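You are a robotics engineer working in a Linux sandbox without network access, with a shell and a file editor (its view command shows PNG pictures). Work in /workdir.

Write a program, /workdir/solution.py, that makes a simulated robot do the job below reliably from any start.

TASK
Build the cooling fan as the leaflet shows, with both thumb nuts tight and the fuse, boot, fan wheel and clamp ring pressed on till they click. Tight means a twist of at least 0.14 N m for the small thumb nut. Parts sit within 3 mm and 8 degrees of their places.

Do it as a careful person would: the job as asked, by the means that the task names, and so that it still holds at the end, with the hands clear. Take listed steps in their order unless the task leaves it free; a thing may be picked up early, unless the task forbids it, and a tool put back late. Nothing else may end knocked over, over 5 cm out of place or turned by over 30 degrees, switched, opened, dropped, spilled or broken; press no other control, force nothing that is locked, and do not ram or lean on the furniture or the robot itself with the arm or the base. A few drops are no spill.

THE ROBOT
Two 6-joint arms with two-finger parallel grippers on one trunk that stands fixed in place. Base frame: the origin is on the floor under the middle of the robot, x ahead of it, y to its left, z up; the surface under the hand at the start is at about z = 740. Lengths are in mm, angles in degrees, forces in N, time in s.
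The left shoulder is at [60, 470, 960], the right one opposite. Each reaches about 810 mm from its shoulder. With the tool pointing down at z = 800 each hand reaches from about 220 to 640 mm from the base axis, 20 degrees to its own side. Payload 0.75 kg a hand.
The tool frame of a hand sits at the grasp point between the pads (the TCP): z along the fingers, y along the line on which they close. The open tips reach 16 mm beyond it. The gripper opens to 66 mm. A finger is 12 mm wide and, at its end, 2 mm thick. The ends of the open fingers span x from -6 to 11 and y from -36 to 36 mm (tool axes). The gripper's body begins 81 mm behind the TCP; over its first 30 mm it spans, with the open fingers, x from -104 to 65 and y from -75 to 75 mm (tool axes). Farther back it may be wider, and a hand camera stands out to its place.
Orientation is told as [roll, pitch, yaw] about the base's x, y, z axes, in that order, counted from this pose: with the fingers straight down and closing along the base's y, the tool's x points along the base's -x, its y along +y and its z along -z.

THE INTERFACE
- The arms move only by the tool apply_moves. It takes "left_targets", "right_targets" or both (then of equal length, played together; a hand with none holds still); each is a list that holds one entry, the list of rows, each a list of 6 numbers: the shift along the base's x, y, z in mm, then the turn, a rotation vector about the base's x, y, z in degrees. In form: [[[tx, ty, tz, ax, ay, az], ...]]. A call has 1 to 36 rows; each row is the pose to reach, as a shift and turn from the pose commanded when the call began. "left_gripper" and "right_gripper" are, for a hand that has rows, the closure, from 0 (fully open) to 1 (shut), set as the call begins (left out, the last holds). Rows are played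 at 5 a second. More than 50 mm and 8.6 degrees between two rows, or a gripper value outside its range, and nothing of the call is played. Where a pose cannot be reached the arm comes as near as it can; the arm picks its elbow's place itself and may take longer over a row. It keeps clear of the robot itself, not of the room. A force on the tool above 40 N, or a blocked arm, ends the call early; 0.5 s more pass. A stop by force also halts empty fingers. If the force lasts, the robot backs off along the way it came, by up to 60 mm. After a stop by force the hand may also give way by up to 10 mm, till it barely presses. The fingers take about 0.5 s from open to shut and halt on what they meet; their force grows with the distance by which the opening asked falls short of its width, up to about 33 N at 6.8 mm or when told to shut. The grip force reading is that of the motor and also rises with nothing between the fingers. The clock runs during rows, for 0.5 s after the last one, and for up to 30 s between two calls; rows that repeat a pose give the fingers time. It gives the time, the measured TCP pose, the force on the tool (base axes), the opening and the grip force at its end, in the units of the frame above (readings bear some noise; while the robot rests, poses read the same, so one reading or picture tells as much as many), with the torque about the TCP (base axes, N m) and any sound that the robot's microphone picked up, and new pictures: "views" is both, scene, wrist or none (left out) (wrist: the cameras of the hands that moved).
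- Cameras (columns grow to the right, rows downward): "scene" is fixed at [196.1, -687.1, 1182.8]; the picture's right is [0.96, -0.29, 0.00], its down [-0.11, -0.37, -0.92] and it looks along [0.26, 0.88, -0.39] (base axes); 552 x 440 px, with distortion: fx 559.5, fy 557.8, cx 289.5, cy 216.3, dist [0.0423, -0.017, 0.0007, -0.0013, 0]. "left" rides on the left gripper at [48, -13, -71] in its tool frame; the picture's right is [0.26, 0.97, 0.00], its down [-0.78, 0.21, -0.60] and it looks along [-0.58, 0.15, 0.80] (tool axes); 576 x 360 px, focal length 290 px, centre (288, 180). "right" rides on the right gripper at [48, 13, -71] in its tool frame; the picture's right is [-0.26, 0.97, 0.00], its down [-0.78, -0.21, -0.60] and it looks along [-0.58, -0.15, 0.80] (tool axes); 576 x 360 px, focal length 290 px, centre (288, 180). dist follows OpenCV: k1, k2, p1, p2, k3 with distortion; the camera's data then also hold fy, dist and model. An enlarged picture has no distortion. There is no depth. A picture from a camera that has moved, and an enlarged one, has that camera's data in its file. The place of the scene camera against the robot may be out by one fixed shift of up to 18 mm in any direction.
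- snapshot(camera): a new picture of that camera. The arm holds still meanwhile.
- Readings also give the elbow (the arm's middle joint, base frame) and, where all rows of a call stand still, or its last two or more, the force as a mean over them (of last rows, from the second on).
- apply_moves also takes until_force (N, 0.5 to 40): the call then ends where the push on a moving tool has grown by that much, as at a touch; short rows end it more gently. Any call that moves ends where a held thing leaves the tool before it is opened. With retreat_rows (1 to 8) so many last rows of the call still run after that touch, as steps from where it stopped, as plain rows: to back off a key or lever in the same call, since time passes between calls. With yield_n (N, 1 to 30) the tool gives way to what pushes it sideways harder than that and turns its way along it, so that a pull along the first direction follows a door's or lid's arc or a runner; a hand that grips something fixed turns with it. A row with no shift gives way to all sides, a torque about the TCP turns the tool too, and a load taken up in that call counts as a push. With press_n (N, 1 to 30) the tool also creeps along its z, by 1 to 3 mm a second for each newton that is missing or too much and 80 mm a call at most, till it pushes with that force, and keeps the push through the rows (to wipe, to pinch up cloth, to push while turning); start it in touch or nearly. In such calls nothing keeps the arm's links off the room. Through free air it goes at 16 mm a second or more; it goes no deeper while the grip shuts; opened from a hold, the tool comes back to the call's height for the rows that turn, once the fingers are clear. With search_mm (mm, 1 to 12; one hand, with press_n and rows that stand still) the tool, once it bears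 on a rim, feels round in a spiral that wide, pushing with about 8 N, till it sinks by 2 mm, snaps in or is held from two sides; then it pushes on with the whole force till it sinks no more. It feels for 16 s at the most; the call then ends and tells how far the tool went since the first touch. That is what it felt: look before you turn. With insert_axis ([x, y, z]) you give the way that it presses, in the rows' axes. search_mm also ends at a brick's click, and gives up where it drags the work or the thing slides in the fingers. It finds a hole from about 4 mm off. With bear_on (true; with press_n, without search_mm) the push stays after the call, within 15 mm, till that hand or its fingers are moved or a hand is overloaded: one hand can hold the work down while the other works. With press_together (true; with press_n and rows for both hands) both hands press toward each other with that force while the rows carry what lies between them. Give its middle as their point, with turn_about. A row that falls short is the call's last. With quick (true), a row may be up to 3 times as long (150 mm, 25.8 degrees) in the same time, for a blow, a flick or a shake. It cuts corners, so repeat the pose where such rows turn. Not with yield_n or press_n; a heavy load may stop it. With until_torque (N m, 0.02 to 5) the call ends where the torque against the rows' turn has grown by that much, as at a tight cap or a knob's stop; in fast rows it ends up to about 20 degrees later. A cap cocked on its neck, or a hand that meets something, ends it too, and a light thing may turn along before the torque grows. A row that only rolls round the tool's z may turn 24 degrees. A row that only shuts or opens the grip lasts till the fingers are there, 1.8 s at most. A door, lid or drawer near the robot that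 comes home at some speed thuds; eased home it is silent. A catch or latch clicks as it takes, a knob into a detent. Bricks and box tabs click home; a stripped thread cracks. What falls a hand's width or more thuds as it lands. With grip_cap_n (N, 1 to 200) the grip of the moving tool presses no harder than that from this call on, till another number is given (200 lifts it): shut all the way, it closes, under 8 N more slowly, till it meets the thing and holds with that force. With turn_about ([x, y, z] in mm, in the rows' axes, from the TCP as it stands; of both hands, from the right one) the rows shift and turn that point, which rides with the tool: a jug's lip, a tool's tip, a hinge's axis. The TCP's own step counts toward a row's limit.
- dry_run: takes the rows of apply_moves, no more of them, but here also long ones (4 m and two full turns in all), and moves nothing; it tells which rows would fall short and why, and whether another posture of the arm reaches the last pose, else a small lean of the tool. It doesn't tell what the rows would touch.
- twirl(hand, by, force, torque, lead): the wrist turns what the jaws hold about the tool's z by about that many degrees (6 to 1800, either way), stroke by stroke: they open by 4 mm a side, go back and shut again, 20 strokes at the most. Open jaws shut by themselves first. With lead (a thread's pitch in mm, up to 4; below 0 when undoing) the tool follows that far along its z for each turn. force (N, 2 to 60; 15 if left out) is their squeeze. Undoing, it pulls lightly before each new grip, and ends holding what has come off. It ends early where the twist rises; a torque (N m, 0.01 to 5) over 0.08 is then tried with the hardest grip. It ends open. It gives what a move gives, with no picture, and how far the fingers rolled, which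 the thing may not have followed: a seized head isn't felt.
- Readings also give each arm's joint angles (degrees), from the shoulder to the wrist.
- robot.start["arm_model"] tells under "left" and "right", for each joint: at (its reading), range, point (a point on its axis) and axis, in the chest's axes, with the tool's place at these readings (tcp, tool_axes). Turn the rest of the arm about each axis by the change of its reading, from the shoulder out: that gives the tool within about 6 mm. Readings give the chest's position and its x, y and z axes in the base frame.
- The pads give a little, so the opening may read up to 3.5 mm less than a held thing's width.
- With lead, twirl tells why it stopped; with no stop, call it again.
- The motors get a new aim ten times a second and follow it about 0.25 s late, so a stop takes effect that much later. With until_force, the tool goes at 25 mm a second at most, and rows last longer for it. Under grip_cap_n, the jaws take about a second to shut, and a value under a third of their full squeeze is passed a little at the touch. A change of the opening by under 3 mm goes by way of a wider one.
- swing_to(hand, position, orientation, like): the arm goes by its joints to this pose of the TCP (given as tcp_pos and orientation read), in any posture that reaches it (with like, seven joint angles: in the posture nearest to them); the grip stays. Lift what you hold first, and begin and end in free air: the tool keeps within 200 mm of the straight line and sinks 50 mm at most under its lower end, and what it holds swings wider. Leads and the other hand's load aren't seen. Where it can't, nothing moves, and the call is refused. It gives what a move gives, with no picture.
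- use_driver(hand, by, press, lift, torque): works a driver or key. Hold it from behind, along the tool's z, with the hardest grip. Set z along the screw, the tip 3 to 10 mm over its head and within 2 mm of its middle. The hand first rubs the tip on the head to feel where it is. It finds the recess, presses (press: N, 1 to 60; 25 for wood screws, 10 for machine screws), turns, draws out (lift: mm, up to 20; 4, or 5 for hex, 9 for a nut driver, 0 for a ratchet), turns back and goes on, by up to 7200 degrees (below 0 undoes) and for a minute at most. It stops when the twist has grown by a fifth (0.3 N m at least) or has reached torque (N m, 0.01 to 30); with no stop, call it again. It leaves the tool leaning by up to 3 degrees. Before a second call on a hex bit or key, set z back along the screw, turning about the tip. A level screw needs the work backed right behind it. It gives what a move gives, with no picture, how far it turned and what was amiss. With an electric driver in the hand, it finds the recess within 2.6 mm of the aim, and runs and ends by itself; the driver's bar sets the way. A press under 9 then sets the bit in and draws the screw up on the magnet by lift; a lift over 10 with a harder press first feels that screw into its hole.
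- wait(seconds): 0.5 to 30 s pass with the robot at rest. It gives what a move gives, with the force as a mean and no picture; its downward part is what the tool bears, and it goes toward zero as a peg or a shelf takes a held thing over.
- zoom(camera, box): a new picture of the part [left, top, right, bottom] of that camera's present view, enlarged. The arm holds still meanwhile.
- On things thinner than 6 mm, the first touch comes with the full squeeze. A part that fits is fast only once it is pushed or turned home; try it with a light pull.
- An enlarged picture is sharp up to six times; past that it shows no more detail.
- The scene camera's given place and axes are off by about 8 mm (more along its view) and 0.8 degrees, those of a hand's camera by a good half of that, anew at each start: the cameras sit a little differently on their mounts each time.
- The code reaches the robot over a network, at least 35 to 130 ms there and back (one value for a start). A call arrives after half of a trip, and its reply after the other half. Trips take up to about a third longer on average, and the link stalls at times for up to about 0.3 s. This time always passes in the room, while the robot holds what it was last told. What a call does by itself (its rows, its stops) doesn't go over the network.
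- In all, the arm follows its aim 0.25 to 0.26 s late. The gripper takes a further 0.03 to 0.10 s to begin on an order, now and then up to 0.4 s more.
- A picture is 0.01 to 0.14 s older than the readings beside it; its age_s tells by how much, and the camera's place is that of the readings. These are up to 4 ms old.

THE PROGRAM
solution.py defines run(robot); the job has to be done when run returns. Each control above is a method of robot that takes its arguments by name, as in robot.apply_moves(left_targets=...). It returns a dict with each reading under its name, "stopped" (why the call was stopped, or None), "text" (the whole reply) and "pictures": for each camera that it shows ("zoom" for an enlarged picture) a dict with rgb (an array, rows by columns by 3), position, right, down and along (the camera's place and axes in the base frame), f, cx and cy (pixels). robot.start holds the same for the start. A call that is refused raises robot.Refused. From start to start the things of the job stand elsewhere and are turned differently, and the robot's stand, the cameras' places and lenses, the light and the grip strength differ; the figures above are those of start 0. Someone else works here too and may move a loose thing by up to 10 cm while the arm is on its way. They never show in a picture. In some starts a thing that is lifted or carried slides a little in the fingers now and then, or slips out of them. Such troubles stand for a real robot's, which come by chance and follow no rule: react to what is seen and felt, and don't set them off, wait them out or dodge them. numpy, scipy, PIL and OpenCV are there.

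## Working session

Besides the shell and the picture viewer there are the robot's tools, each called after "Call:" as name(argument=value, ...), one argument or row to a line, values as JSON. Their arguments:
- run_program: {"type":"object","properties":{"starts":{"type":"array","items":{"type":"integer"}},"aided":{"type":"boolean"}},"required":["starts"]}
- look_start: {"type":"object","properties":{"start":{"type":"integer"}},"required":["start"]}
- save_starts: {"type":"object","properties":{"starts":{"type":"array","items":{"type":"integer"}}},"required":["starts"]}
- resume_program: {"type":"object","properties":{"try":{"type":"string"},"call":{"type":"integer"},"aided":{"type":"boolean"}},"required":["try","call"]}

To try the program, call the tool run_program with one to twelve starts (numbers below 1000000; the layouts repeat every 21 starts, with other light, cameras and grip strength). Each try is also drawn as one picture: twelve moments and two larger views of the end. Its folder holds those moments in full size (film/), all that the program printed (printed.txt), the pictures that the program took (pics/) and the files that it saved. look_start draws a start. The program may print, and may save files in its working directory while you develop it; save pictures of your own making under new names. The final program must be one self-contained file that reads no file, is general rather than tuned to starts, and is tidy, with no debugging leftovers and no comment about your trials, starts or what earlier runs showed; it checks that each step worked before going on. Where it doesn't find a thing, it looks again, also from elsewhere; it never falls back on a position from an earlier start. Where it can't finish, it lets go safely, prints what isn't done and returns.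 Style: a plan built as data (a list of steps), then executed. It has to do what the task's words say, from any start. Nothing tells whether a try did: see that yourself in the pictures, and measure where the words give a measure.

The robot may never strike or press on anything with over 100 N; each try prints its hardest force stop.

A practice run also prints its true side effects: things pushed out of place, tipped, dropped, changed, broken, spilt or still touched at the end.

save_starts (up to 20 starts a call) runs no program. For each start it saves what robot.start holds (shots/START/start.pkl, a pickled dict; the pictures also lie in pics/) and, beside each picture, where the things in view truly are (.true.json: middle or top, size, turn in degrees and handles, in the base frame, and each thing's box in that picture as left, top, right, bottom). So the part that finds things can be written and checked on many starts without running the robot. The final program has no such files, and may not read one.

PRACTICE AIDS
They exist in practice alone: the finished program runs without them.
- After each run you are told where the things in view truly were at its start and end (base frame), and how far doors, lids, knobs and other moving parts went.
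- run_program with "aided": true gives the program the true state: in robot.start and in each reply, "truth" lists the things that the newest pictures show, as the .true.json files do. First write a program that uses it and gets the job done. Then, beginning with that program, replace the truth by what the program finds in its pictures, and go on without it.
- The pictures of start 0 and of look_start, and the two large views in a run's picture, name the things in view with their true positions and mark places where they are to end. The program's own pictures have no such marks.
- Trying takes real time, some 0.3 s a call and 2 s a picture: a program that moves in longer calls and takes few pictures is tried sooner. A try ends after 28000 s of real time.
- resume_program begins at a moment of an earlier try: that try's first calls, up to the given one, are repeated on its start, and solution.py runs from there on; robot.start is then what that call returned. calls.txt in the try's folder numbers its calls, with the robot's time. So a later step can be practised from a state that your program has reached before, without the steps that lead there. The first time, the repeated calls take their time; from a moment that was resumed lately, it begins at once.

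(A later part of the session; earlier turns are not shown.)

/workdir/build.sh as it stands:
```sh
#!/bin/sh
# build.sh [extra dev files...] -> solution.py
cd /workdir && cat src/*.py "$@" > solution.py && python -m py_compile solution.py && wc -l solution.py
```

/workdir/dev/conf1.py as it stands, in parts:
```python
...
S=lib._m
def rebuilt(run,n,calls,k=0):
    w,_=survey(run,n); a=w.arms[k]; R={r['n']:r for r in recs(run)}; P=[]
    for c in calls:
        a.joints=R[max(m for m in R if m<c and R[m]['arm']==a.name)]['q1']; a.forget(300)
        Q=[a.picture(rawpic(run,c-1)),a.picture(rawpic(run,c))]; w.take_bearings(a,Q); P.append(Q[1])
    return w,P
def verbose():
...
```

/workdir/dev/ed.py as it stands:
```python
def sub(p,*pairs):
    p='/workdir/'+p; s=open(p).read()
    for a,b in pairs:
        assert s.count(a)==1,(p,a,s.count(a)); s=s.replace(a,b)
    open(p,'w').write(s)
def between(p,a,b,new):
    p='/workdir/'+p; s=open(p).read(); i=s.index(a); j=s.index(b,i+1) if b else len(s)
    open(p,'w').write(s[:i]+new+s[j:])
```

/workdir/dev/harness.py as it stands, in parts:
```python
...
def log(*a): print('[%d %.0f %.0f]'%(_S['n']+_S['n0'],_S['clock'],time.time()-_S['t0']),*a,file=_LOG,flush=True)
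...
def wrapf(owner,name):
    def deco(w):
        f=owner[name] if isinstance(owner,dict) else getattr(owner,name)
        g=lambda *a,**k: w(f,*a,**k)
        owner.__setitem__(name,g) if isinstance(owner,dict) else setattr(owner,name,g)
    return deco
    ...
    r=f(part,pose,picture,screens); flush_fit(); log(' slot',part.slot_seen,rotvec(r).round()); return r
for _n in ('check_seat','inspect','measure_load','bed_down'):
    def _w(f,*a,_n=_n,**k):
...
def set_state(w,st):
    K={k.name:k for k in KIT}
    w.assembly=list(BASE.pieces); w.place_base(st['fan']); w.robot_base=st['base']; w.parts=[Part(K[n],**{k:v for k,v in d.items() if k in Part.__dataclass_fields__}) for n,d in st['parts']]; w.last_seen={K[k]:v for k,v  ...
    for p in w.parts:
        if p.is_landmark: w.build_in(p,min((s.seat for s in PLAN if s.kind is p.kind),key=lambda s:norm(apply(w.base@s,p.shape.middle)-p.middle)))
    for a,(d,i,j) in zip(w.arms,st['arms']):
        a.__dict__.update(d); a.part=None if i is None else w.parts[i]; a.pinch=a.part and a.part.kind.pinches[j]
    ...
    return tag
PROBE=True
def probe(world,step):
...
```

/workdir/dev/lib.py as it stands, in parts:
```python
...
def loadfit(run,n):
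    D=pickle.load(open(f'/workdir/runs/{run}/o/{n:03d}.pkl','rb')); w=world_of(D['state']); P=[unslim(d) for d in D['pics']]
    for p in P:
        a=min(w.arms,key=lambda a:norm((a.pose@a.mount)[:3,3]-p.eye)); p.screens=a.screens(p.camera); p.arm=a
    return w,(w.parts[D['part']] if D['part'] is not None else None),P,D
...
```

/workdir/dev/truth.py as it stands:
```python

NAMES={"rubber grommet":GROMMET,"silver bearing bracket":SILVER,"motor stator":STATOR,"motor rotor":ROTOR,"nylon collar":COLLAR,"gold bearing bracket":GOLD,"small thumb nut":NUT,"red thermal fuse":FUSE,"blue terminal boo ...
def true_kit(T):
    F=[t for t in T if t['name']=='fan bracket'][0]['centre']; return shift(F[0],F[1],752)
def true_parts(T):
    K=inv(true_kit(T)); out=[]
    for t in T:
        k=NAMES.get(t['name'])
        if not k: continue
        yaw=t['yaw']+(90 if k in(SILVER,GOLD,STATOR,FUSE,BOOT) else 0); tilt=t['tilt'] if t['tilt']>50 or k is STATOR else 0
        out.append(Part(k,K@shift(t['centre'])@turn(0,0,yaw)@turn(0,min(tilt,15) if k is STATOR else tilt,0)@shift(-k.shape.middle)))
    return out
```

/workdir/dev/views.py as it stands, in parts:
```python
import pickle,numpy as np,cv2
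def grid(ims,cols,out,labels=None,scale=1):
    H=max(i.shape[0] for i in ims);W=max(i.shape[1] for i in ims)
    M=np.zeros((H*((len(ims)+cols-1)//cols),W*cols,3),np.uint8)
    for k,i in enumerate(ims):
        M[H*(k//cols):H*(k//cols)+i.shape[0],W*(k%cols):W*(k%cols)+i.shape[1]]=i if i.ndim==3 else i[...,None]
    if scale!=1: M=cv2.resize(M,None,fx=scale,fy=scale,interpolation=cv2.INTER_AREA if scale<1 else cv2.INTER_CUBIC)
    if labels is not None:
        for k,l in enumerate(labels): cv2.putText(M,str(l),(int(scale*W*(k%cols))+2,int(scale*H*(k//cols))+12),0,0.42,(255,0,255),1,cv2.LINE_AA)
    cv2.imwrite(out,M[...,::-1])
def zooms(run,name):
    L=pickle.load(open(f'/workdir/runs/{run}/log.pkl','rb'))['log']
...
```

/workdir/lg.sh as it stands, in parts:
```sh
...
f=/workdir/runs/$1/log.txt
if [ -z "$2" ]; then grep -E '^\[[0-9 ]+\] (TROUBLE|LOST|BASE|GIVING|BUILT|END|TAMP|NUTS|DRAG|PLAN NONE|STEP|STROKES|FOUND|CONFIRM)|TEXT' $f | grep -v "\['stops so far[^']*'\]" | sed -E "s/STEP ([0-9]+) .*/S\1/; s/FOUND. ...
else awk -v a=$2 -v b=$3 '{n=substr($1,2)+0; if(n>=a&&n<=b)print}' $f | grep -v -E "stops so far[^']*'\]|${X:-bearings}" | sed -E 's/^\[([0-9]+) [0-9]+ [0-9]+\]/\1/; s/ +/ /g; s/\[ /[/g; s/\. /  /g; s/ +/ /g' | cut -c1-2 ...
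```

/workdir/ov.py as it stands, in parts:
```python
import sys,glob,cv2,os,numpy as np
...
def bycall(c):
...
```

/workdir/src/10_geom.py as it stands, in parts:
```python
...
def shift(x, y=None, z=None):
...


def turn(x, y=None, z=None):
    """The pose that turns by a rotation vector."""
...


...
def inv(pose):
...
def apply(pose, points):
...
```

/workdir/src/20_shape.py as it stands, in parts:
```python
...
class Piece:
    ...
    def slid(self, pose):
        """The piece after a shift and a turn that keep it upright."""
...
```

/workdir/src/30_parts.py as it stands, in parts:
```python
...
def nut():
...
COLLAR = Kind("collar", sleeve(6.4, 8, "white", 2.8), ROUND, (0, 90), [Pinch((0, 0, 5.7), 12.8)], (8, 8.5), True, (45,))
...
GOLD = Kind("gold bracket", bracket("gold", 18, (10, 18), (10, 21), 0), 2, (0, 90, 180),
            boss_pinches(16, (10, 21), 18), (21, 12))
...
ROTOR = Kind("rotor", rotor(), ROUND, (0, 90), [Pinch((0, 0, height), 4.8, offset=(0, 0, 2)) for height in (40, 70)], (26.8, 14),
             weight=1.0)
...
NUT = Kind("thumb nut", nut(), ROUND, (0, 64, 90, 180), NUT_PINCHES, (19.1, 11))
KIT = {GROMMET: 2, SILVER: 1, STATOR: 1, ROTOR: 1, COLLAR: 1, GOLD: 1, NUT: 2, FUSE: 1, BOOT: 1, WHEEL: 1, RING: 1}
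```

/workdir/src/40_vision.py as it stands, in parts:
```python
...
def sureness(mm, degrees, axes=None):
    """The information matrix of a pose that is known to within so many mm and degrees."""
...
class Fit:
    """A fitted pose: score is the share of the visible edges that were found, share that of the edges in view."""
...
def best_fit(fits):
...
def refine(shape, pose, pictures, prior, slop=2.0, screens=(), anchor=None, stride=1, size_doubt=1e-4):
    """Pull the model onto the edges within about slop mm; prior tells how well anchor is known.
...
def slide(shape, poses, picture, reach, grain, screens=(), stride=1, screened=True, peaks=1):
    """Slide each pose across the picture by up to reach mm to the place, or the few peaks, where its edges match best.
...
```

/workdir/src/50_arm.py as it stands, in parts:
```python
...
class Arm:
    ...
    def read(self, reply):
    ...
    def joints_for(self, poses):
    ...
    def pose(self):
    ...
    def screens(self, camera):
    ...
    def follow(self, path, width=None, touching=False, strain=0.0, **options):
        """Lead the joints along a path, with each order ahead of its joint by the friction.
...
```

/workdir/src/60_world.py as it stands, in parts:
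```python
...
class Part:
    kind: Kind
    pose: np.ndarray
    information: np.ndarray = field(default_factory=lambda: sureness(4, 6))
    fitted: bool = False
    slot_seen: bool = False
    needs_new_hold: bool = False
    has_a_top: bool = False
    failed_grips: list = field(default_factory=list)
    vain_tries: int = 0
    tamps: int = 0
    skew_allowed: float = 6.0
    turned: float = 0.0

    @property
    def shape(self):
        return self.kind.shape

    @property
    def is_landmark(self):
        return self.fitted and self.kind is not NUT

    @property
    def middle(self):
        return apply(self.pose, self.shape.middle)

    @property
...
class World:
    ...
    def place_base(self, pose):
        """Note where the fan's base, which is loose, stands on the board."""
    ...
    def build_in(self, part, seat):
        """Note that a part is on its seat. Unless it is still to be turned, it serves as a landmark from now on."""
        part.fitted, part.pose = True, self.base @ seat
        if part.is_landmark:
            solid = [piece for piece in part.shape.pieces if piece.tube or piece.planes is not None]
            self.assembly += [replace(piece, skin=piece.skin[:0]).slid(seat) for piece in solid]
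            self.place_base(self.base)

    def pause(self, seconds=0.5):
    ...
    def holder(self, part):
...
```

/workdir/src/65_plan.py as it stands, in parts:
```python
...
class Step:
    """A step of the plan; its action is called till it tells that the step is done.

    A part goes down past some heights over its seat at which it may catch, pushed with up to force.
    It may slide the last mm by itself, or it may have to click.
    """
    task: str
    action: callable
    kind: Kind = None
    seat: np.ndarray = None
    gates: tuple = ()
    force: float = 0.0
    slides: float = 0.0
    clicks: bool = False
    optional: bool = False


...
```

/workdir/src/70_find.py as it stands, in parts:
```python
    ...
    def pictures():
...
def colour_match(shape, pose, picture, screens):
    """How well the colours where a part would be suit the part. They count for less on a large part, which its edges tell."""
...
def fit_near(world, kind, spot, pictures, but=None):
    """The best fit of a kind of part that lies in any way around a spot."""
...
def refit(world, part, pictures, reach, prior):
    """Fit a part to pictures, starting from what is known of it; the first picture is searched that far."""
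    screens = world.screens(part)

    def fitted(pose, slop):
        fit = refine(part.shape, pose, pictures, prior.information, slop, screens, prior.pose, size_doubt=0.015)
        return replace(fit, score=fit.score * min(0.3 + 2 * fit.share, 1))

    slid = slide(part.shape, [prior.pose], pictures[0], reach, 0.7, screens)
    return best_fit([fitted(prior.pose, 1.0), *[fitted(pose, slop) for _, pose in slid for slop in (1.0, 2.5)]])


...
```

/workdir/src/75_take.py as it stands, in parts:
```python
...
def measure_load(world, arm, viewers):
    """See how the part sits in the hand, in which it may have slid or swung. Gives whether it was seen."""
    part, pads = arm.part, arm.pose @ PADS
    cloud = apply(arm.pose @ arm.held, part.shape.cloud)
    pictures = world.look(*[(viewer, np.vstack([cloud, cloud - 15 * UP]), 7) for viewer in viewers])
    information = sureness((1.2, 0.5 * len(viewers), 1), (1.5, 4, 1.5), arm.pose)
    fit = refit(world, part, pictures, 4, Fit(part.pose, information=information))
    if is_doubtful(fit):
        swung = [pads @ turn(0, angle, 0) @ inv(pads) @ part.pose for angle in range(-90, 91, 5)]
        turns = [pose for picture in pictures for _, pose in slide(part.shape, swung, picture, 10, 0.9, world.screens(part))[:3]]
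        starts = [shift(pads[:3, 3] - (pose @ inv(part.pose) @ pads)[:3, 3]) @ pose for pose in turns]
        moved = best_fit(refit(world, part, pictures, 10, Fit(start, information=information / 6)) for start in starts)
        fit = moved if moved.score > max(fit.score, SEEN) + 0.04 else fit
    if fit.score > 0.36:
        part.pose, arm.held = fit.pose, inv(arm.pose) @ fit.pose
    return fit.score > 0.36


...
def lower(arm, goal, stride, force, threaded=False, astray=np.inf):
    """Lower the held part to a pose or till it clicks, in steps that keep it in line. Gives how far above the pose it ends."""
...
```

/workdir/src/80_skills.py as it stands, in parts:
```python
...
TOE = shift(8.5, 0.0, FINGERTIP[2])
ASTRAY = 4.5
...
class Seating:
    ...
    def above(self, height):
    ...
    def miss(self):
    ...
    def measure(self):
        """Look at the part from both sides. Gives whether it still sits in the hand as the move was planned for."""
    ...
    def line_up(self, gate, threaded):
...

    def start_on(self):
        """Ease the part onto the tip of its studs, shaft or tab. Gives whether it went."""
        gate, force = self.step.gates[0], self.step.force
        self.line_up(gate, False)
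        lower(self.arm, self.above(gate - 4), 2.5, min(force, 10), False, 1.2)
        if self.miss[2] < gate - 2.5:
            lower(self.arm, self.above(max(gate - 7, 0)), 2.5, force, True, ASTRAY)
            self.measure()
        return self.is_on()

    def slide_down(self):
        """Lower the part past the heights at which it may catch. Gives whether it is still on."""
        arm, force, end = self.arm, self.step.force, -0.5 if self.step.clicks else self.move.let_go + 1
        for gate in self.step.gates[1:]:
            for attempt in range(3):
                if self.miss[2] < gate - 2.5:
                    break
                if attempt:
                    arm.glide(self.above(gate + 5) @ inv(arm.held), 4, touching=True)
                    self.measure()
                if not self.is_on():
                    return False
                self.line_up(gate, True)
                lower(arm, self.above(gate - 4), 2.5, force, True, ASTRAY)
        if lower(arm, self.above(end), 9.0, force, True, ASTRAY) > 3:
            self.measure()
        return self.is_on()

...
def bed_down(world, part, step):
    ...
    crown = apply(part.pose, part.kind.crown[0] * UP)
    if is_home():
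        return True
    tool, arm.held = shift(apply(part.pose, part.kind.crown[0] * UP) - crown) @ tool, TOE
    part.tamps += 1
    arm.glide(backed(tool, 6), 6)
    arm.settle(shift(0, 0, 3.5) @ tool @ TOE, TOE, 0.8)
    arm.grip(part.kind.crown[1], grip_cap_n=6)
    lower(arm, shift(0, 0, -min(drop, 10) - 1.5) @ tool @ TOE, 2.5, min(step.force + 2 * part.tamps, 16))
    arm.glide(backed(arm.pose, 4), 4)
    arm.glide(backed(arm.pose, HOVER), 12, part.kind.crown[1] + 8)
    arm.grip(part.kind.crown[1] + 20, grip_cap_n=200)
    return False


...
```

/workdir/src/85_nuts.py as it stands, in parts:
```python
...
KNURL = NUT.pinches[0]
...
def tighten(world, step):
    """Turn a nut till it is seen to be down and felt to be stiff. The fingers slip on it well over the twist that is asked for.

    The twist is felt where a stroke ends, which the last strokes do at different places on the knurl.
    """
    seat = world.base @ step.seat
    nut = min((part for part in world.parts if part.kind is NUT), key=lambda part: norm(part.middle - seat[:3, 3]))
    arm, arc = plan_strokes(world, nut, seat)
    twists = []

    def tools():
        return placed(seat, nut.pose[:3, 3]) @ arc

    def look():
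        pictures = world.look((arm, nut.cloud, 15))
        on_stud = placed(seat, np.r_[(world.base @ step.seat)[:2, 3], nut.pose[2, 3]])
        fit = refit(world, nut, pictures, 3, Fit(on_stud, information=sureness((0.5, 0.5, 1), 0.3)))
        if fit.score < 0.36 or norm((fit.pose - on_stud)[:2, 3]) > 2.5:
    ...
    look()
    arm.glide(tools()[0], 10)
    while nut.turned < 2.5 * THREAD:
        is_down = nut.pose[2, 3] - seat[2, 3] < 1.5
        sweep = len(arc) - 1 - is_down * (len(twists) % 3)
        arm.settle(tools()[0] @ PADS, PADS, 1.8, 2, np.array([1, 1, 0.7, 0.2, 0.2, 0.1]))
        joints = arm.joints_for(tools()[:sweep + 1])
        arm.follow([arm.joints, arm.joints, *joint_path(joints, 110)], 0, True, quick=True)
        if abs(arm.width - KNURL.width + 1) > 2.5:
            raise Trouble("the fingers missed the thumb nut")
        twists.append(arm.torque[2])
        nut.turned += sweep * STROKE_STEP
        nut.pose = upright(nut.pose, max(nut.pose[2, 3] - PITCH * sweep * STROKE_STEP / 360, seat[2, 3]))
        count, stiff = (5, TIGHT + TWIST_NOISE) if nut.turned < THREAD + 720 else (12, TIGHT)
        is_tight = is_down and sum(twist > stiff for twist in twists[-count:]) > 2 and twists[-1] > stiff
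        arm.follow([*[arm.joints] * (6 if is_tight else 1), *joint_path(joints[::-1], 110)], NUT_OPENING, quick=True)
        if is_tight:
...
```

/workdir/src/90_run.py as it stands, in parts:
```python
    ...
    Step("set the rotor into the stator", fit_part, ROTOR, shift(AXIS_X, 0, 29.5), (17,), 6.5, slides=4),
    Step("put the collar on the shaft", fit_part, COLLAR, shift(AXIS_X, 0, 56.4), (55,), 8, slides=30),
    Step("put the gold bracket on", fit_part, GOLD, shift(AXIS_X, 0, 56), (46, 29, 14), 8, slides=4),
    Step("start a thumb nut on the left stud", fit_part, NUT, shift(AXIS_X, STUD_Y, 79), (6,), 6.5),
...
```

View /tmp/a.png

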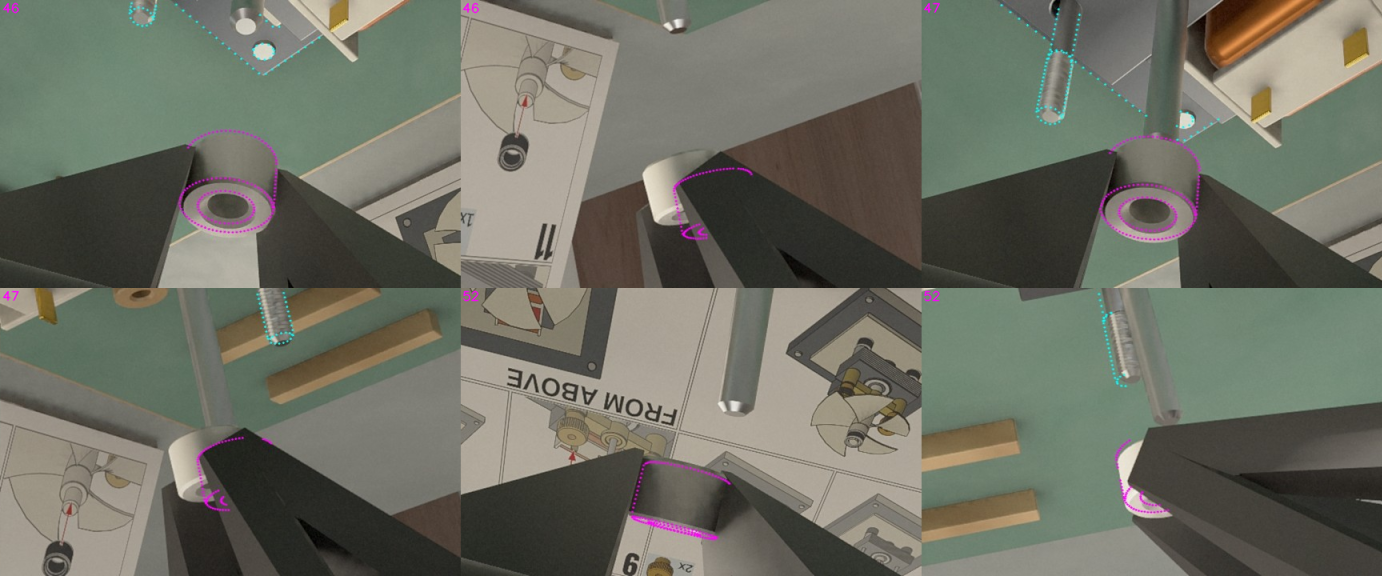

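```bash
cd /workdir; cat > /tmp/e.py <<'EOF'
exec(open('/workdir/dev/ed.py').read())
sub('src/60_world.py',('''    fitted: bool = False
    slot_seen''','''    fitted: bool = False
    is_landmark: bool = False
    slot_seen'''),
('''    turned: float = 0.0
''','''    turned: float = 0.0
    twists: list = field(default_factory=list)
'''),
('''    @property
    def is_landmark(self):
        return self.fitted and self.kind is not NUT

''',''),
('''        """Note that a part is on its seat. Unless it is still to be turned, it serves as a landmark from now on."""
        part.fitted, part.pose = True, self.base @ seat
        if part.is_landmark:
            solid = [piece for piece in part.shape.pieces if piece.tube or piece.planes is not None]
            self.assembly += [replace(piece, skin=piece.skin[:0]).slid(seat) for piece in solid]
            self.place_base(self.base)
''','''        """Note that a part is on its seat. What stays put serves as a landmark: the rotor once the gold bracket holds it."""
        part.fitted, part.pose = True, self.base @ seat
        for each in self.parts:
            if each is part and part.kind not in (ROTOR, COLLAR, NUT) or each.kind is ROTOR and part.kind is GOLD:
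                each.is_landmark = True
                solid = [piece for piece in each.shape.pieces if piece.tube or piece.planes is not None]
                self.assembly += [replace(piece, skin=piece.skin[:0]).slid(inv(self.base) @ each.pose) for piece in solid]
        self.place_base(self.base)
'''))
sub('src/70_find.py',('''starting from what is known of it; the first picture is searched that far."""''','''starting from what is known of it; the first two pictures are searched that far."""'''),
('''    slid = slide(part.shape, [prior.pose], pictures[0], reach, 0.7, screens)
    return best_fit([fitted(prior.pose, 1.0), *[fitted(pose, slop) for _, pose in slid for slop in (1.0, 2.5)]])''',
'''    slid = [pose for picture in pictures[:2] for _, pose in slide(part.shape, [prior.pose], picture, reach, 0.7, screens)]
    return best_fit([fitted(prior.pose, 1.0), *[fitted(pose, slop) for pose in slid for slop in (1.0, 2.5)]])'''))
sub('src/75_take.py',("fit = refit(world, part, pictures, 4, Fit(part.pose, information=information))","fit = refit(world, part, pictures, 5, Fit(part.pose, information=information))"))
sub('src/65_plan.py',('''    It may slide the last mm by itself, or it may have to click.
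''','''    What it goes onto may have some mm of play. It may slide the last mm by itself, or it may have to click.
'''),('''    slides: float = 0.0
''','''    play: float = 0.0
    slides: float = 0.0
'''))
sub('src/90_run.py',("(55,), 8, slides=30","(55,), 8, play=2.4, slides=30"),("(46, 29, 14), 8, slides=4","(46, 29, 14), 8, play=2.8, slides=4"))
sub('src/80_skills.py',('''    def start_on(self):
        """Ease the part onto the tip of its studs, shaft or tab. Gives whether it went."""
        gate, force = self.step.gates[0], self.step.force
        self.line_up(gate, False)
        lower(self.arm, self.above(gate - 4), 2.5, min(force, 10), False, 1.2)
''','''    def feel_round(self, height):
        """Rub the part in a circle on the tip of a loose shaft, which leans, so that it sinks to a height."""
        middle = self.above(height) @ inv(self.arm.held)
        circle = [shift(apply(turn(0, 0, angle), (self.step.play * min(angle / 90, 1), 0, 0))) @ middle
                  for angle in range(0, 540, 24)]
        self.arm.follow(self.arm.joints_for([*circle, middle]), touching=True)

    def start_on(self):
        """Ease the part onto the tip of its studs, shaft or tab. Gives whether it went."""
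        gate, force = self.step.gates[0], self.step.force
        self.line_up(gate, False)
        if lower(self.arm, self.above(gate - 4), 2.5, 1 if self.step.play else min(force, 10), False, 1.2) > 1.5 and self.step.play:
            self.feel_round(gate - 3.5)
'''),
("-0.5 if self.step.clicks else","-2.5 if self.step.clicks else"),
('''        if lower(arm, self.above(end), 9.0, force, True, ASTRAY) > 3:
''','''        if lower(arm, self.above(end), 9.0, force, True, ASTRAY) > 3 and not arm.clicked:
'''),
('''    lower(arm, shift(0, 0, -min(drop, 10) - 1.5) @ tool @ TOE, 2.5, min(step.force + 2 * part.tamps, 16))''',
'''    depth = min(drop, 10) + (4.5 if step.clicks else 1.5)
    lower(arm, shift(0, 0, -depth) @ tool @ TOE, 2.5, min(step.force + 2 * part.tamps, 16))'''))
sub('src/85_nuts.py',('''    twists = []
''','''    twists = nut.twists
'''),('''        if abs(arm.width - KNURL.width + 1) > 2.5:''','''        if not -3.5 - 3 * is_down < arm.width - KNURL.width < 1.5:'''))
sub('dev/harness.py',('''    for p in w.parts:
        if p.is_landmark: w.build_in(''','''    for p in w.parts: p.is_landmark=False
    for p in sorted(w.parts,key=lambda p:list(KIT).index(p.kind)):
        if p.fitted and p.kind is not NUT: w.build_in('''),("PROBE=True","PROBE=False"),
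("for _n in ('check_seat'","""@wrapf(Seating,'feel_round')
def _(f,s,h):
    b=s.miss; f(s,h); log('FEEL',b[:3].round(1),'->',s.miss.round(1),'F',s.arm.force.round())
for _n in ('check_seat'"""))
EOF
python /tmp/e.py; grep -n "def slid" -A12 src/20_shape.py; grep -n "^class Kind" -B1 -A3 src/30_parts.py; cat dev/lib.py; sed -i 's/|STROKES|FOUND/|FEEL|STROKES|FOUND/' lg.sh
```

```text
16:    def slid(self, pose):
17-        """The piece after a shift and a turn that keep it upright."""
18-        turning, edges = pose[:3, :3].T, self.edges
19-        return replace(self, edges=np.c_[apply(pose, edges[:, :3]), edges[:, 3:12] @ np.kron(np.eye(3), turning), edges[:, 12:]],
20-                       skin=np.c_[apply(pose, self.skin[:, :3]), self.skin[:, 3:] @ turning],
21-                       tube=self.tube and (*apply(pose, (*self.tube[:2], 0))[:2], *self.tube[2:4], *self.tube[4:] + pose[2, 3]),
22-                       planes=None if self.planes is None else self.planes @ inv(pose), corners=apply(pose, self.corners))
23-
24-
25-def edge_rows(points, tangents, first, second, rounding, length):
26-    rows = np.zeros((len(points), 14))
27-    rows[:, :3], rows[:, 3:6], rows[:, 6:9], rows[:, 9:12] = points, tangents, first, second
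28-    rows[:, 12], rows[:, 13] = rounding, length
123-@dataclass(eq=False)
124:class Kind:
125-    """A kind of part. It looks the same in so many spins about its axis, can lie at these tilts and be propped up at others.
126-
127-    The crown is the height at which the fingertips can press it down, and their opening for that.
import glob,sys,pickle,time,os
sys.path.insert(0,'/workdir/dev')
import types
_m=types.ModuleType('sol'); sys.modules['sol']=_m
for _f in sorted(glob.glob('/workdir/src/*.py')): exec(compile(open(_f).read(),_f,'exec'),_m.__dict__)
globals().update({k:v for k,v in _m.__dict__.items() if not k.startswith('__')})
from views import grid,zooms
np.set_printoptions(precision=2,suppress=True,linewidth=200)
def rawcam(raw):
    T=np.eye(4); M=np.array([raw['right'],raw['down'],raw['along']]).T
    U,_,V=np.linalg.svd(M); T[:3,:3]=U@V; T[:3,3]=raw['position']; return T
def draw(pic,items,crop=None,up=1,gamma=1):
    im=(255*(pic.rgb/255.)**gamma).astype(np.uint8)
    if up!=1: im=cv2.resize(im,None,fx=up,fy=up,interpolation=cv2.INTER_CUBIC)
    px=None
    for it in items:
        sh,pose=it[:2]; col=it[2] if len(it)>2 else (255,0,255)
        d=trace(sh,pose,pic,it[3] if len(it)>3 else ())
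        P=(d.pixels+.5)*up-.5
        if px is None and len(P): px=P
        for p in P: cv2.circle(im,(int(p[0]*16),int(p[1]*16)),10,col,-1,cv2.LINE_AA,4)
    if crop and px is not None:
        c=((px.min(0)+px.max(0))/2); im=cv2.getRectSubPix(im,crop,(float(int(c[0]))+.5,float(int(c[1]))+.5))
    return im
def fitparams(make,P,free,views,prior,rounds=4,slop=1.0,pri=3.0,verbose=True,anchored=False):
    """views: list of [pose,[pictures]]"""
    P=dict(P)
    for it in range(rounds):
        sl=max(slop*0.55**it,.2)
        S=make(**P); D=[make(**{**P,k:P[k]+1e-5}) for k in free]
        n=len(free); H=np.eye(n)/pri**2; g=np.zeros(n); sc=[]
        for v in views:
            f=refine(S,v[0],v[1],prior,slop=max(sl,.5),anchor=v[2] if anchored else None); v[0]=f.pose; sc.append(f.score)
            A=np.zeros((6+n,6+n)); A[:6,:6]=prior; b=np.zeros(6+n)
            if anchored: b[:6]=prior@difference(v[2],v[0])
            for pic in v[1]:
                d=trace(S,v[0],pic)
                if len(d.points)<6: continue
                s=pic.scale(apply(v[0],d.points.mean(0))); wh,st=edges_near(pic,d,int(np.clip(3*sl*s,4,40)))
                _,J=pixel_rates(pic,v[0],d); eye=apply(inv(v[0]),pic.eye)
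                K=np.array([((Dk.outline(eye)[0][d.index]-d.points)@v[0][:3,:3].T*J[:,:3]).sum(1)/1e-5 for Dk in D]).T
                J=np.c_[J,K]; noise=np.hypot(.6,.1*s)
                o=st**2*np.exp(-.5*wh**2/(noise**2+(sl*s)**2)); w=np.minimum(d.spans/6,1)*np.where(d.contour,1,.5)*o.sum(1)/(o.sum(1)+.15)/noise**2
                A+=(J.T*w)@J; b+=(J.T*w)@((o*wh).sum(1)/(o.sum(1)+1e-9))
            M=A[6:,:6]@np.linalg.inv(A[:6,:6]); H+=A[6:,6:]-M@A[:6,6:]; g+=b[6:]-M@b[:6]
        dp=np.linalg.solve(H,g)
        for k,x in zip(free,dp): P[k]+=x
    sd=np.sqrt(np.diag(np.linalg.inv(H)))
    if verbose: print('scores',np.array(sc)); print(', '.join('%s=%.3f(%.2f)'%(k,P[k],s) for k,s in zip(free,sd)))
    return P
def runlog(run): return pickle.load(open(f'/workdir/runs/{run}/log.pkl','rb'))
import json
def truths(s):
    out=[]
    for k in range(s%21,40,21):
      for f in glob.glob(f'/workdir/shots/{k}/pics/*.true.json'):
        d=json.load(open(f)); d=d if isinstance(d,list) else d.get('things',d)
        for t in d:
            if not any(o['name']==t['name'] and norm(np.subtract(o['centre'],t['centre']))<8 for o in out): out.append(t)
    return out
exec(open('/workdir/dev/truth.py').read())
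SHAPES={n:k.shape for n,k in NAMES.items()}
class FakeRobot:
    def __init__(s,start=0): s.start=pickle.load(open(f'/workdir/shots/{start}/start.pkl','rb'))
def fakeworld(layout):
    w=World(FakeRobot(layout)); T=truths(layout); w.place_kit(true_kit(T)); w.parts=true_parts(T)
    for a in w.arms: a.joints=home(a)
    return w
def unslim(d): return Picture(dict(rgb=d['rgb'],f=d['focal'],cx=d['centre'][0]+.5,cy=d['centre'][1]+.5),d['camera'])
def loadviews(f):
    pose,L=pickle.load(open(f,'rb')); return pose,[unslim(d) for d in L]
import inspect as _insp
def defaults(f): return {k:v.default for k,v in _insp.signature(f).parameters.items()}
def loadsurvey(s):
    D=pickle.load(open(sorted(glob.glob(f'/workdir/runs/*_start{s}/survey.pkl'))[-1],'rb')); P=[]
    for d in D['pics']:
        d['rgb']=cv2.imdecode(d['rgb'],1); p=unslim(d); p.screens=[(fingers(66.0),d['scr'][0]),(hand_shape(66.0,-d['side']),d['scr'][1])]; P.append(p)
    w=World(FakeRobot(0)); w.place_kit(inv(D['state']['base']))
    return w,P,true_parts(truths(s))
def recs(run):
    f=open(f'/workdir/runs/{run}/rec.pkl','rb'); R=[]
    while True:
        try: R.append(pickle.load(f))
        except EOFError: return R
def unslim(d):
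    rgb=d['rgb'] if d['rgb'].ndim==3 else cv2.imdecode(d['rgb'],1)
    return Picture(dict(rgb=rgb,f=d['focal'],cx=d['centre'][0]+.5,cy=d['centre'][1]+.5),d['camera'])
def world_of(st):
    w=World(FakeRobot(0)); K={k.name:k for k in KIT}
    w.place_base(st['fan']); w.robot_base=st['base']; w.parts=[Part(K[n],**{k:v for k,v in d.items() if k in Part.__dataclass_fields__}) for n,d in st['parts']]; w.last_seen={K[k]:v for k,v in st['last_seen'].items()}
    for a,(d,i,j) in zip(w.arms,st['arms']):
        a.__dict__.update(d); a.part=None if i is None else w.parts[i]; a.pinch=a.part and a.part.kind.pinches[j]
    return w
def loadfit(run,n):
    D=pickle.load(open(f'/workdir/runs/{run}/o/{n:03d}.pkl','rb')); w=world_of(D['state']); P=[unslim(d) for d in D['pics']]
    for p in P:
        a=min(w.arms,key=lambda a:norm((a.pose@a.mount)[:3,3]-p.eye)); p.screens=a.screens(p.camera); p.arm=a
    return w,(w.parts[D['part']] if D['part'] is not None else None),P,D
def scatter(panels,cols=3,out='/tmp/a.png',W=420,H=300):
    """panels: (title,[(x,y,colour),...])"""
    ims=[]
    for title,sets in panels:
        im=np.full((H,W,3),255,np.uint8); X=np.concatenate([np.ravel(s[0]) for s in sets]); Y=np.concatenate([np.ravel(s[1]) for s in sets])
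        x0,x1,y0,y1=X.min(),X.max()+1e-6,Y.min(),Y.max()+1e-6; f=lambda x,y:(int(40+(x-x0)/(x1-x0)*(W-50)),int(H-22-(y-y0)/(y1-y0)*(H-45)))
        for lo,hi,ax in((x0,x1,0),(y0,y1,1)):
            st=10**np.floor(np.log10((hi-lo)/2)); st*=2 if (hi-lo)/st>10 else 1
            for v in np.arange(np.ceil(lo/st),hi/st)*st:
                a,b=(f(v,y0),f(v,y1)) if ax==0 else (f(x0,v),f(x1,v)); cv2.line(im,a,b,(225,)*3); cv2.putText(im,'%g'%round(v,3),(a[0]-10,H-6) if ax==0 else (2,a[1]+3),0,.35,(0,0,0))
        for x,y,c in sets:
            for a,b in zip(np.ravel(x),np.ravel(y)): cv2.circle(im,f(a,b),2,c[::-1],-1)
        cv2.putText(im,title,(45,14),0,.45,(0,0,0)); ims.append(im)
    ims+=[ims[0]*0]*(-len(ims)%cols); cv2.imwrite(out,np.vstack([np.hstack(ims[i:i+cols]) for i in range(0,len(ims),cols)]))
def lastrun(r):
    P=np.vstack([r['q0'],r['path']]); out=np.zeros(6)
    for j in range(6):
        d=np.diff(P[:,j])[::-1]; d=d[abs(d)>1e-9]
        if len(d): s=np.sign(d[0]); k=np.argmax(np.r_[np.sign(d)!=s,True]); out[j]=d[:k].sum()
    return out
def rawpic(run,call):
    d=f'/workdir/runs/{run}'; C=[int(l.split()[0]) for l in open(d+'/calls.txt') if l.split()[-1] in('zoom','snapshot')]
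    F=sorted((f for f in glob.glob(d+'/pics/*.png') if int(os.path.basename(f).split('_')[0])>0),key=lambda f:int(os.path.basename(f).split('_')[0]))
    f=F[C.index(call)-len(C)]; J=json.load(open(f[:-4]+'.json')); J['rgb']=cv2.imread(f)[...,::-1]; return J
def ckpt(run,call):
    t=float([l for l in open(f'/workdir/runs/{run}/calls.txt') if l.split()[0]==str(call)][0].split()[1])
    for f in sorted(glob.glob('/workdir/ckpt/*.pkl'),key=lambda f:abs(float(os.path.basename(f).split('_')[0])-t)):
        st,tag,n=pickle.load(open(f,'rb'))
        if n==call: return world_of(st)
def survey(run,n=None):
    D=pickle.load(open(sorted(glob.glob(f'/workdir/runs/{run}/survey{n or "*"}.pkl'),key=os.path.getmtime)[0],'rb')); P=[]; w=world_of(D['state'])
    for d in D['pics']:
        p=unslim(d); side=1 if (inv(d['scr'][0])@d['camera'])[1,3]<0 else -1; p.screens=[(fingers(66.0),d['scr'][0]),(hand_shape(66.0,-side),d['scr'][1])]; P.append(p)
    return w,P
def crops(items,mm=16,size=300,cols=4,gamma=.6,k=0):
    ims=[];lab=[]
    for run,ns in items:
        for n in ns:
            d=pickle.load(open(f'/workdir/runs/{run}/o/{n:03d}.pkl','rb'))
            for e in (d['pics'] if k is None else d['pics'][k:k+1]):
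                e['rgb']=cv2.imdecode(e['rgb'],1); p=unslim(e); kind=[x for x in KIT if x.name==d['kind']][0]
                m=apply(d['after'],kind.shape.middle); c=p.project(m); r=int(p.scale(m)*mm)
                im=cv2.getRectSubPix(p.rgb,(2*r,2*r),(float(c[0]),float(c[1])))
                ims.append(cv2.resize((255*(im/255.)**gamma).astype(np.uint8),(size,size),interpolation=cv2.INTER_CUBIC)); lab.append(run[9:]+' %d'%n)
    grid(ims,cols,'/tmp/a.png',lab,1)
def fitpics(run,n):
    d=pickle.load(open(f'/workdir/runs/{run}/o/{n:03d}.pkl','rb')); P=[]
    for e in d['pics']:
        e['rgb']=cv2.imdecode(e['rgb'],1); P.append(unslim(e))
    return d,P
```

```bash
cd /workdir; cat > /tmp/e.py <<'EOF'
exec(open('/workdir/dev/ed.py').read())
sub('src/80_skills.py',("-2.5 if self.step.clicks else","-0.5 if self.step.clicks else"),
('''        if lower(arm, self.above(end), 9.0, force, True, ASTRAY) > 3 and not arm.clicked:
            self.measure()
''','''        if lower(arm, self.above(end), 9.0, force, True, ASTRAY) > 3:
            self.measure()
        elif self.step.clicks and not arm.clicked:
            lower(arm, self.above(end - 2.5), 2.5, force, True, ASTRAY)
'''),
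('''        if lower(self.arm, self.above(gate - 4), 2.5, 1 if self.step.play else min(force, 10), False, 1.2) > 1.5 and self.step.play:
            self.feel_round(gate - 3.5)
''','''        lower(self.arm, self.above(gate - 4), 2.5, 1 if self.step.play else min(force, 10), False, 1.2)
        if self.step.play and self.miss[2] >= gate - 2.5:
            self.feel_round(gate - 3.5)
'''))
EOF
python /tmp/e.py; ./build.sh dev/truth.py dev/harness.py; cd dev; export OMP_NUM_THREADS=1; python - <<'EOF'
from lib import *
for n in (46,47,51,52,53):
    w,part,P,D=loadfit('044_start74',n); arm=w.holder(part)
    for p,d in zip(P,D['pics']): p.slack=d['slack']
    part.pose=D['before']; t=time.time()
    f=refit(w,part,P,5,Fit(D['before'],information=sureness((1.2,1,1),(1.5,4,1.5),arm.pose)))
    print(n,D['after'][:3,3],f.pose[:3,3],'%.2f %.3f'%(f.score,f.grown),'%.1fs'%(time.time()-t),[p.slack for p in P])
EOF
grep CHECKP ../runs/044_start81/log.txt | sed -n '7,9p'; grep CHECKP ../runs/044_start74/log.txt | sed -n '7,9p'; grep CHECKP ../runs/044_start66/log.txt | tail -1;  grep CHECKP ../runs/044_start77/log.txt | sed -n '11p'
```

```text
3045 solution.py
46 [-11.01   0.47 138.86] [ -8.34  -1.91 136.02] 0.59 0.018 0.2s [0.2, 0.2]
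47 [-11.94   0.7  115.79] [ -9.13  -1.97 113.49] 0.75 0.044 0.2s [0.2, 0.2]
51 [-10.89   0.13 118.17] [-10.89   0.13 118.17] 0.83 0.025 0.2s [0.2, 0.2]
52 [-12.74  -0.98 121.16] [-12.74  -0.98 121.16] 0.88 0.012 0.2s [0.2, 0.2]
53 [ -8.68   3.85 119.78] [ -9.02   3.79 119.71] 0.81 0.038 0.2s [0.2, 0.2]
[257 257 559]  CHECKPOINT 2
[262 260 564]  CHECKPOINT 3
[280 279 590]  CHECKPOINT 3
[273 273 599]  CHECKPOINT 2
[278 276 603]  CHECKPOINT 3
[296 296 627]  CHECKPOINT 3
[1623 2024 2916]  CHECKPOINT 16
[317 330 635]  CHECKPOINT 4
```

```bash
cd /workdir; cat dev/conf1.py; grep -n "CONFIRM\|refit.*nut" runs/044_start77/log.txt | cut -c1-190 | sed -n '1,2p;/CONFIRM/,+2p' | tail -8; python ov.py 044_start77 c135 c139 c892 c896 c1058 c1062; for r in 81 74; do grep "STEP [789]" runs/044_start$r/log.txt; done;  grep "STEP 16" runs/044_start66/log.txt
```

```text
from lib import *
import lib
S=lib._m
def rebuilt(run,n,calls,k=0):
    w,_=survey(run,n); a=w.arms[k]; R={r['n']:r for r in recs(run)}; P=[]
    for c in calls:
        a.joints=R[max(m for m in R if m<c and R[m]['arm']==a.name)]['q1']; a.forget(300)
        Q=[a.picture(rawpic(run,c-1)),a.picture(rawpic(run,c))]; w.take_bearings(a,Q); P.append(Q[1])
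    return w,P
def verbose():
    ov,oro,osl=S.verified,S.rocked,S.slide
    def v(shape,pose,floor,first,pics,scr):
        f=ov(shape,pose,floor,first,pics,scr); print('   verified',round(f.score,2),apply(f.pose,shape.middle).round(),round(tilt_of(f.pose)),round(heading(f.pose[:3,0]))); return f
    def r(shape,pose,pic,scr):
        f=oro(shape,pose,pic,scr); print('  rocked', round(tilt_of(pose)),round(heading(pose[:3,0])),'->',round(f.score,2),round(colour_match(shape,f.pose,pic,scr),2),apply(f.pose,shape.middle).round(),round(tilt_of(f.pose)),round(heading(f.pose[:3,0]))); return f
    def sl(shape,*a,**k):
        r=osl(shape,*a,**k)
        if k.get('peaks'): print(' slide',[(round(m,2),round(colour_match(shape,p,a[1],[]),2),round(heading(p[:3,1]))) for m,p in r[:3]])
        return r
    S.verified,S.rocked,S.slide=v,r,sl
if __name__=='__main__':
    w,P=rebuilt('042_start17',345,(309,313)); verbose()
    print(fit_near(w,SILVER,np.array((3,376,-12.)),P).score)
39:[139 127 300] CONFIRM thumb nut [-165. -199.   -2.] False 0.44 thumb nut
39:[139 127 300] CONFIRM thumb nut [-165. -199.   -2.] False 0.44 thumb nut
484:[616 656 1129]  refit o055 thumb nut sc 0.72 sh 1.00 gr 0.1 [-138.6   -4.1   -0.1] tilt 0 [ 0.3 -0. ] yaw 2.7 moved [ 0.2  0.8  0.8  0.8  1.  -0. ] TRUE d[0. 1. 0.] T0 Y-97 z[ 0. 19.]
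484:[616 656 1129]  refit o055 thumb nut sc 0.72 sh 1.00 gr 0.1 [-138.6   -4.1   -0.1] tilt 0 [ 0.3 -0. ] yaw 2.7 moved [ 0.2  0.8  0.8  0.8  1.  -0. ] TRUE d[0. 1. 0.] T0 Y-97 z[ 0. 19.]
487:[619 659 1131]  refit o056 thumb nut sc 0.73 sh 1.00 gr 0.4 [-139.    -4.9    0.2] tilt 0 [0.1 0.1] yaw 3.7 moved [-0.4 -0.8  0.3 -0.1 -0.2  0. ] TRUE d[-0.  0.  1.] T0 Y-97 z[ 0. 19.]
618:[896 1021 1681] CONFIRM thumb nut [-165. -200.   -1.] False 0.44 thumb nut
661:[1062 1133 1822] CONFIRM thumb nut [-165. -201.   -0.] True 0.48 thumb nut
668:[1068 1144 1830]  refit o090 thumb nut sc 0.69 sh 1.00 gr 0.5 [-156.1 -196.7   -6.3] tilt 64 [-50.2 -11.5] yaw 12.9 moved [ 0.2  2.7  0.  -0.5  0.2 -0.8] TRUE d[ 1.  0. -0.] T64 Y110 z[-
[506 514 921] STEP 7 put the collar on the shaft
[561 570 1024] STEP 8 put the gold bracket on
[937 941 1564] STEP 9 start a thumb nut on the left stud
[492 510 981] STEP 7 put the collar on the shaft
[611 629 1200] STEP 8 put the gold bracket on
[778 806 1448] STEP 9 start a thumb nut on the left stud
[1322 1658 2568] STEP 16 press the clamp ring on the wheelTraceback (most recent call last):
  File "/workdir/ov.py", line 10, in <module>
    f=glob.glob(f'{run}/pics/*{int(n[1:]):03d}_*.png')[0] if n[0]=='p' else bycall(int(n[1:])) if n[0]=='c' else glob.glob(f'{run}/o/{int(n):03d}_*.jpg')[0]
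                                                                            ~~~~~~^^^^^^^^^^^^
  File "/workdir/ov.py", line 8, in bycall
    return F[C.index(c)-len(C)]
             ~~~~~~~^^^
ValueError: 135 is not in list
```

View /tmp/a.png

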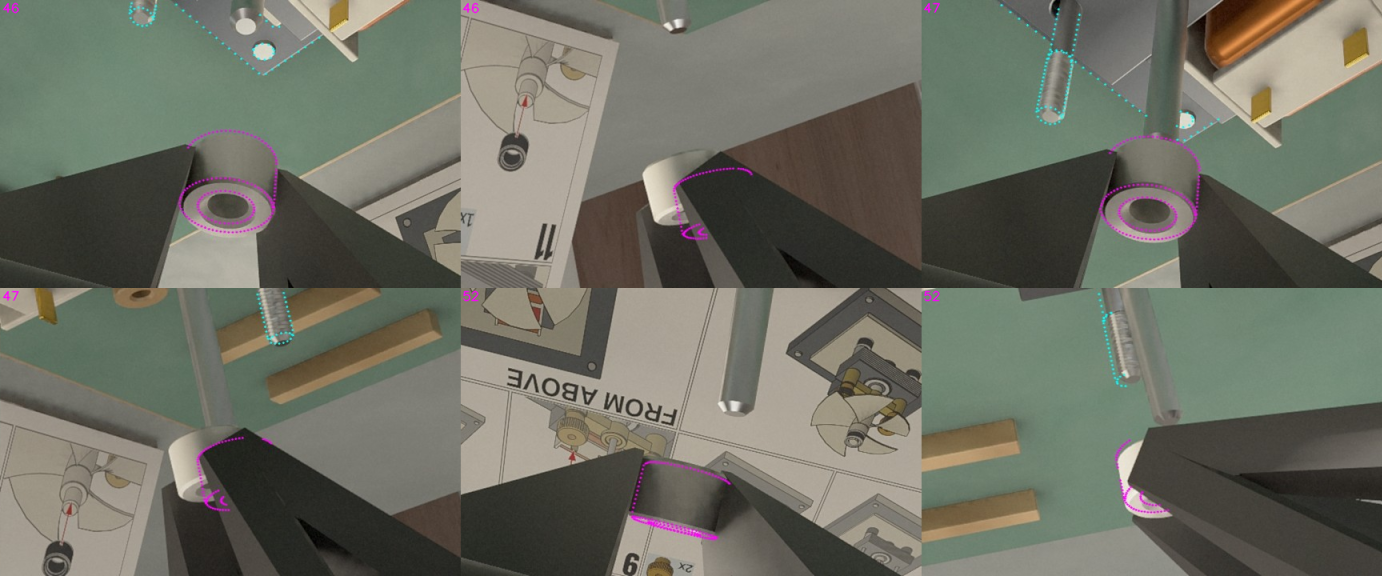

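```bash
cd /workdir; sed -n '130,141p' runs/044_start77/calls.txt | tr '\n' ';'; grep "^\[13[0-9] " runs/044_start77/log.txt | cut -c1-80; python ov.py 044_start77 c134 c139 90
```

```text
130 86.0 s zoom;131 118.5 s apply_moves;132 119.6 s wait;133 119.7 s snapshot;134 119.8 s zoom;135 122.8 s apply_moves;136 125.8 s apply_moves;137 126.9 s wait;138 127.0 s snapshot;139 127.1 s zoom;140 153.8 s wait;141 156.3 s apply_moves;[131 118 283]   travel right [ 38.  23.  94.   6.  82. -12.] True
[134 120 285]   bearings right 0.73 [ 1.04 -0.18 -0.36 -0.16  0.06 -0.1 ]
[135 123 289]   travel right [  8. -25. 118.   0.  70.   0.] True
[136 126 291]   travel left [-62.  55.  44.  -8.  67.   8.] True
[139 127 294]   bearings left 0.79 [ 1.79  2.21 -1.26  0.5   0.71 -0.24]
[139 127 300] CONFIRM thumb nut [-165. -199.   -2.] False 0.44 thumb nut
[139 127 380] FOUND fan wheel [  58. -224.   22.] T1; stator [ 71. 246.  21.] T1
```

View /tmp/a.png

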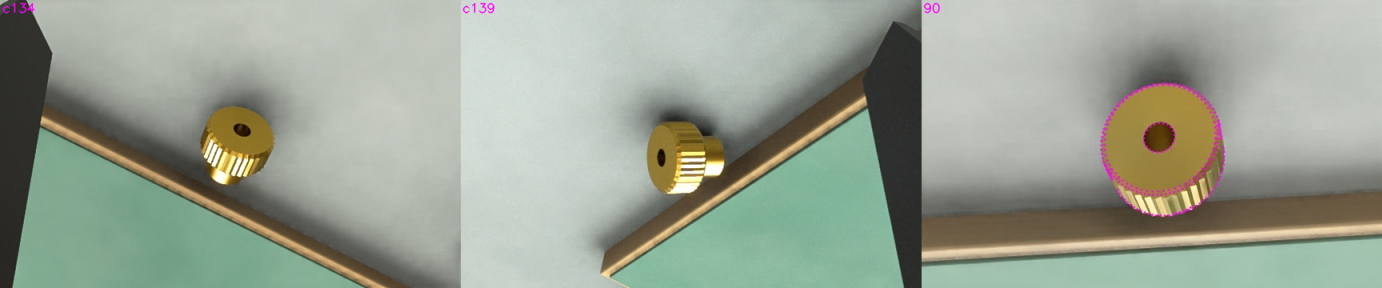

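```bash
cd /workdir/dev; export OMP_NUM_THREADS=1; grep -n "^TINTS" -A8 ../src/*.py | cut -d- -f3- ; python - <<'EOF'
from conf1 import *
w,P1=rebuilt('044_start77',139,(134,),1); w,P0=rebuilt('044_start77',139,(139,),0); P=P1+P0; verbose()
f=fit_near(w,NUT,np.array((-165,-199,-12.)),P); print(f.score)
ol=S.likeness
def lk(t,c,top=True):
    r=ol(t,c,top); print('    ',c,top,len(t),np.percentile(t,(20,50,80),axis=0).T.round(2).tolist(),np.percentile(r,65).round(2)); return r
S.likeness=lk
for p in P:
    s=refine(NUT.shape,f.pose,[p],sureness(1,.5),1,w.screens()); print(s.score,s.share,colour_match(NUT.shape,s.pose,p,w.screens()))
EOF
```

```text
0.23, -0.1, 0.2), "blue": (-0.3, -0.36, 0.48, 0.35), "red": (-0.65, 0.92, -0.07, 0.45),
         "black": (-1.0, 0.02, 0.03, 0.55), "white": (0.42, 0.04, 0.0, 0.27), "cream": (0.37, 0.05, -0.04, 0.25),
         "gold": (-0.1, 0.15, -0.63, 0.55), "brass": (-0.12, 0.23, -0.87, 0.75), "copper": (-0.35, 0.56, -0.56, 0.8),
         "iron": (-0.35, 0.0, 0.02, 0.85), "steel": (0.08, 0.02, 0.0, 0.55), "gloss": (-0.8, 0.01, 0.03, 1.1)}


def marking(at, radius, z):
    """A ring that is drawn on a level face."""
    return Piece(circle(at, radius, z, (-0.01, 1), (0, 1), 0, 1.0))
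 slide [(0.41, 1.0, 90), (0.4, 1.0, 90)]
 slide [(0.87, np.float64(0.43), -76), (0.61, np.float64(0.39), 176), (0.57, 1.0, -162)]
 slide [(0.59, 1.0, -33), (0.53, 1.0, -162), (0.49, np.float64(0.69), -141)]
 slide [(0.42, 1.0, 90), (0.32, 1.0, 90)]
  rocked 0 0 -> 0.06 1.0 [-169. -200.   -4.] 3 0
  rocked 0 0 -> 0.28 1.0 [-163. -200.   -2.] 8 13
  rocked 64 108 -> 0.35 1.0 [-164. -199.   -2.] 50 128
  rocked 64 108 -> 0.37 1.0 [-165. -198.   -4.] 51 107
   verified 0.25 [-165. -200.   -2.] 34 126
  rocked 90 -123 -> 0.54 1.0 [-164. -201.   -4.] 101 117
   verified 0.37 [-163. -202.    0.] 100 140
  rocked 90 108 -> 0.27 1.0 [-168. -202.   -1.] 97 -50
  rocked 180 180 -> 0.28 1.0 [-166. -198.   -1.] 155 -175
 slide [(0.92, 1.0, 90), (0.62, np.float64(0.86), 90)]
 slide [(0.91, 1.0, -76), (0.81, np.float64(0.1), 90), (0.8, np.float64(0.09), 90)]
 slide [(0.49, 1.0, 90), (0.48, 1.0, 112), (0.47, 1.0, -76)]
 slide [(0.67, 1.0, 90), (0.63, 1.0, 90)]
  rocked 0 0 -> 0.48 1.0 [-169. -199.   -3.] 14 1
   verified 0.35 [-167. -199.   -1.] 20 11
  rocked 64 -166 -> 0.72 0.59 [-165. -199.   -2.] 64 169
   verified 0.42 [-165. -199.   -2.] 64 149
  rocked 64 -102 -> 0.2 1.0 [-170. -198.   -2.] 54 -98
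  rocked 180 180 -> 0.6 1.0 [-165. -199.   -3.] 157 -136
   verified 0.42 [-165. -199.    1.] 156 -131
  rocked 180 180 -> 0.25 1.0 [-172. -200.   -4.] 171 147
0.41746180365597685
     brass False 62 [[-0.51, -0.45, -0.44], [0.2, 0.23, 0.23], [-0.96, -0.94, -0.67]] 0.94
     brass True 44 [[-0.79, -0.45, 0.12], [0.11, 0.23, 0.29], [-0.96, -0.9, -0.38]] 0.93
0.5383477315845218 1.0 1.0
     brass False 64 [[-0.76, -0.52, -0.21], [0.05, 0.21, 0.24], [-0.81, -0.71, -0.16]] 0.93
     brass True 43 [[-0.91, -0.55, 0.06], [0.12, 0.22, 0.3], [-1.06, -0.7, -0.26]] 0.66
0.23838461018893425 1.0 1.0
```

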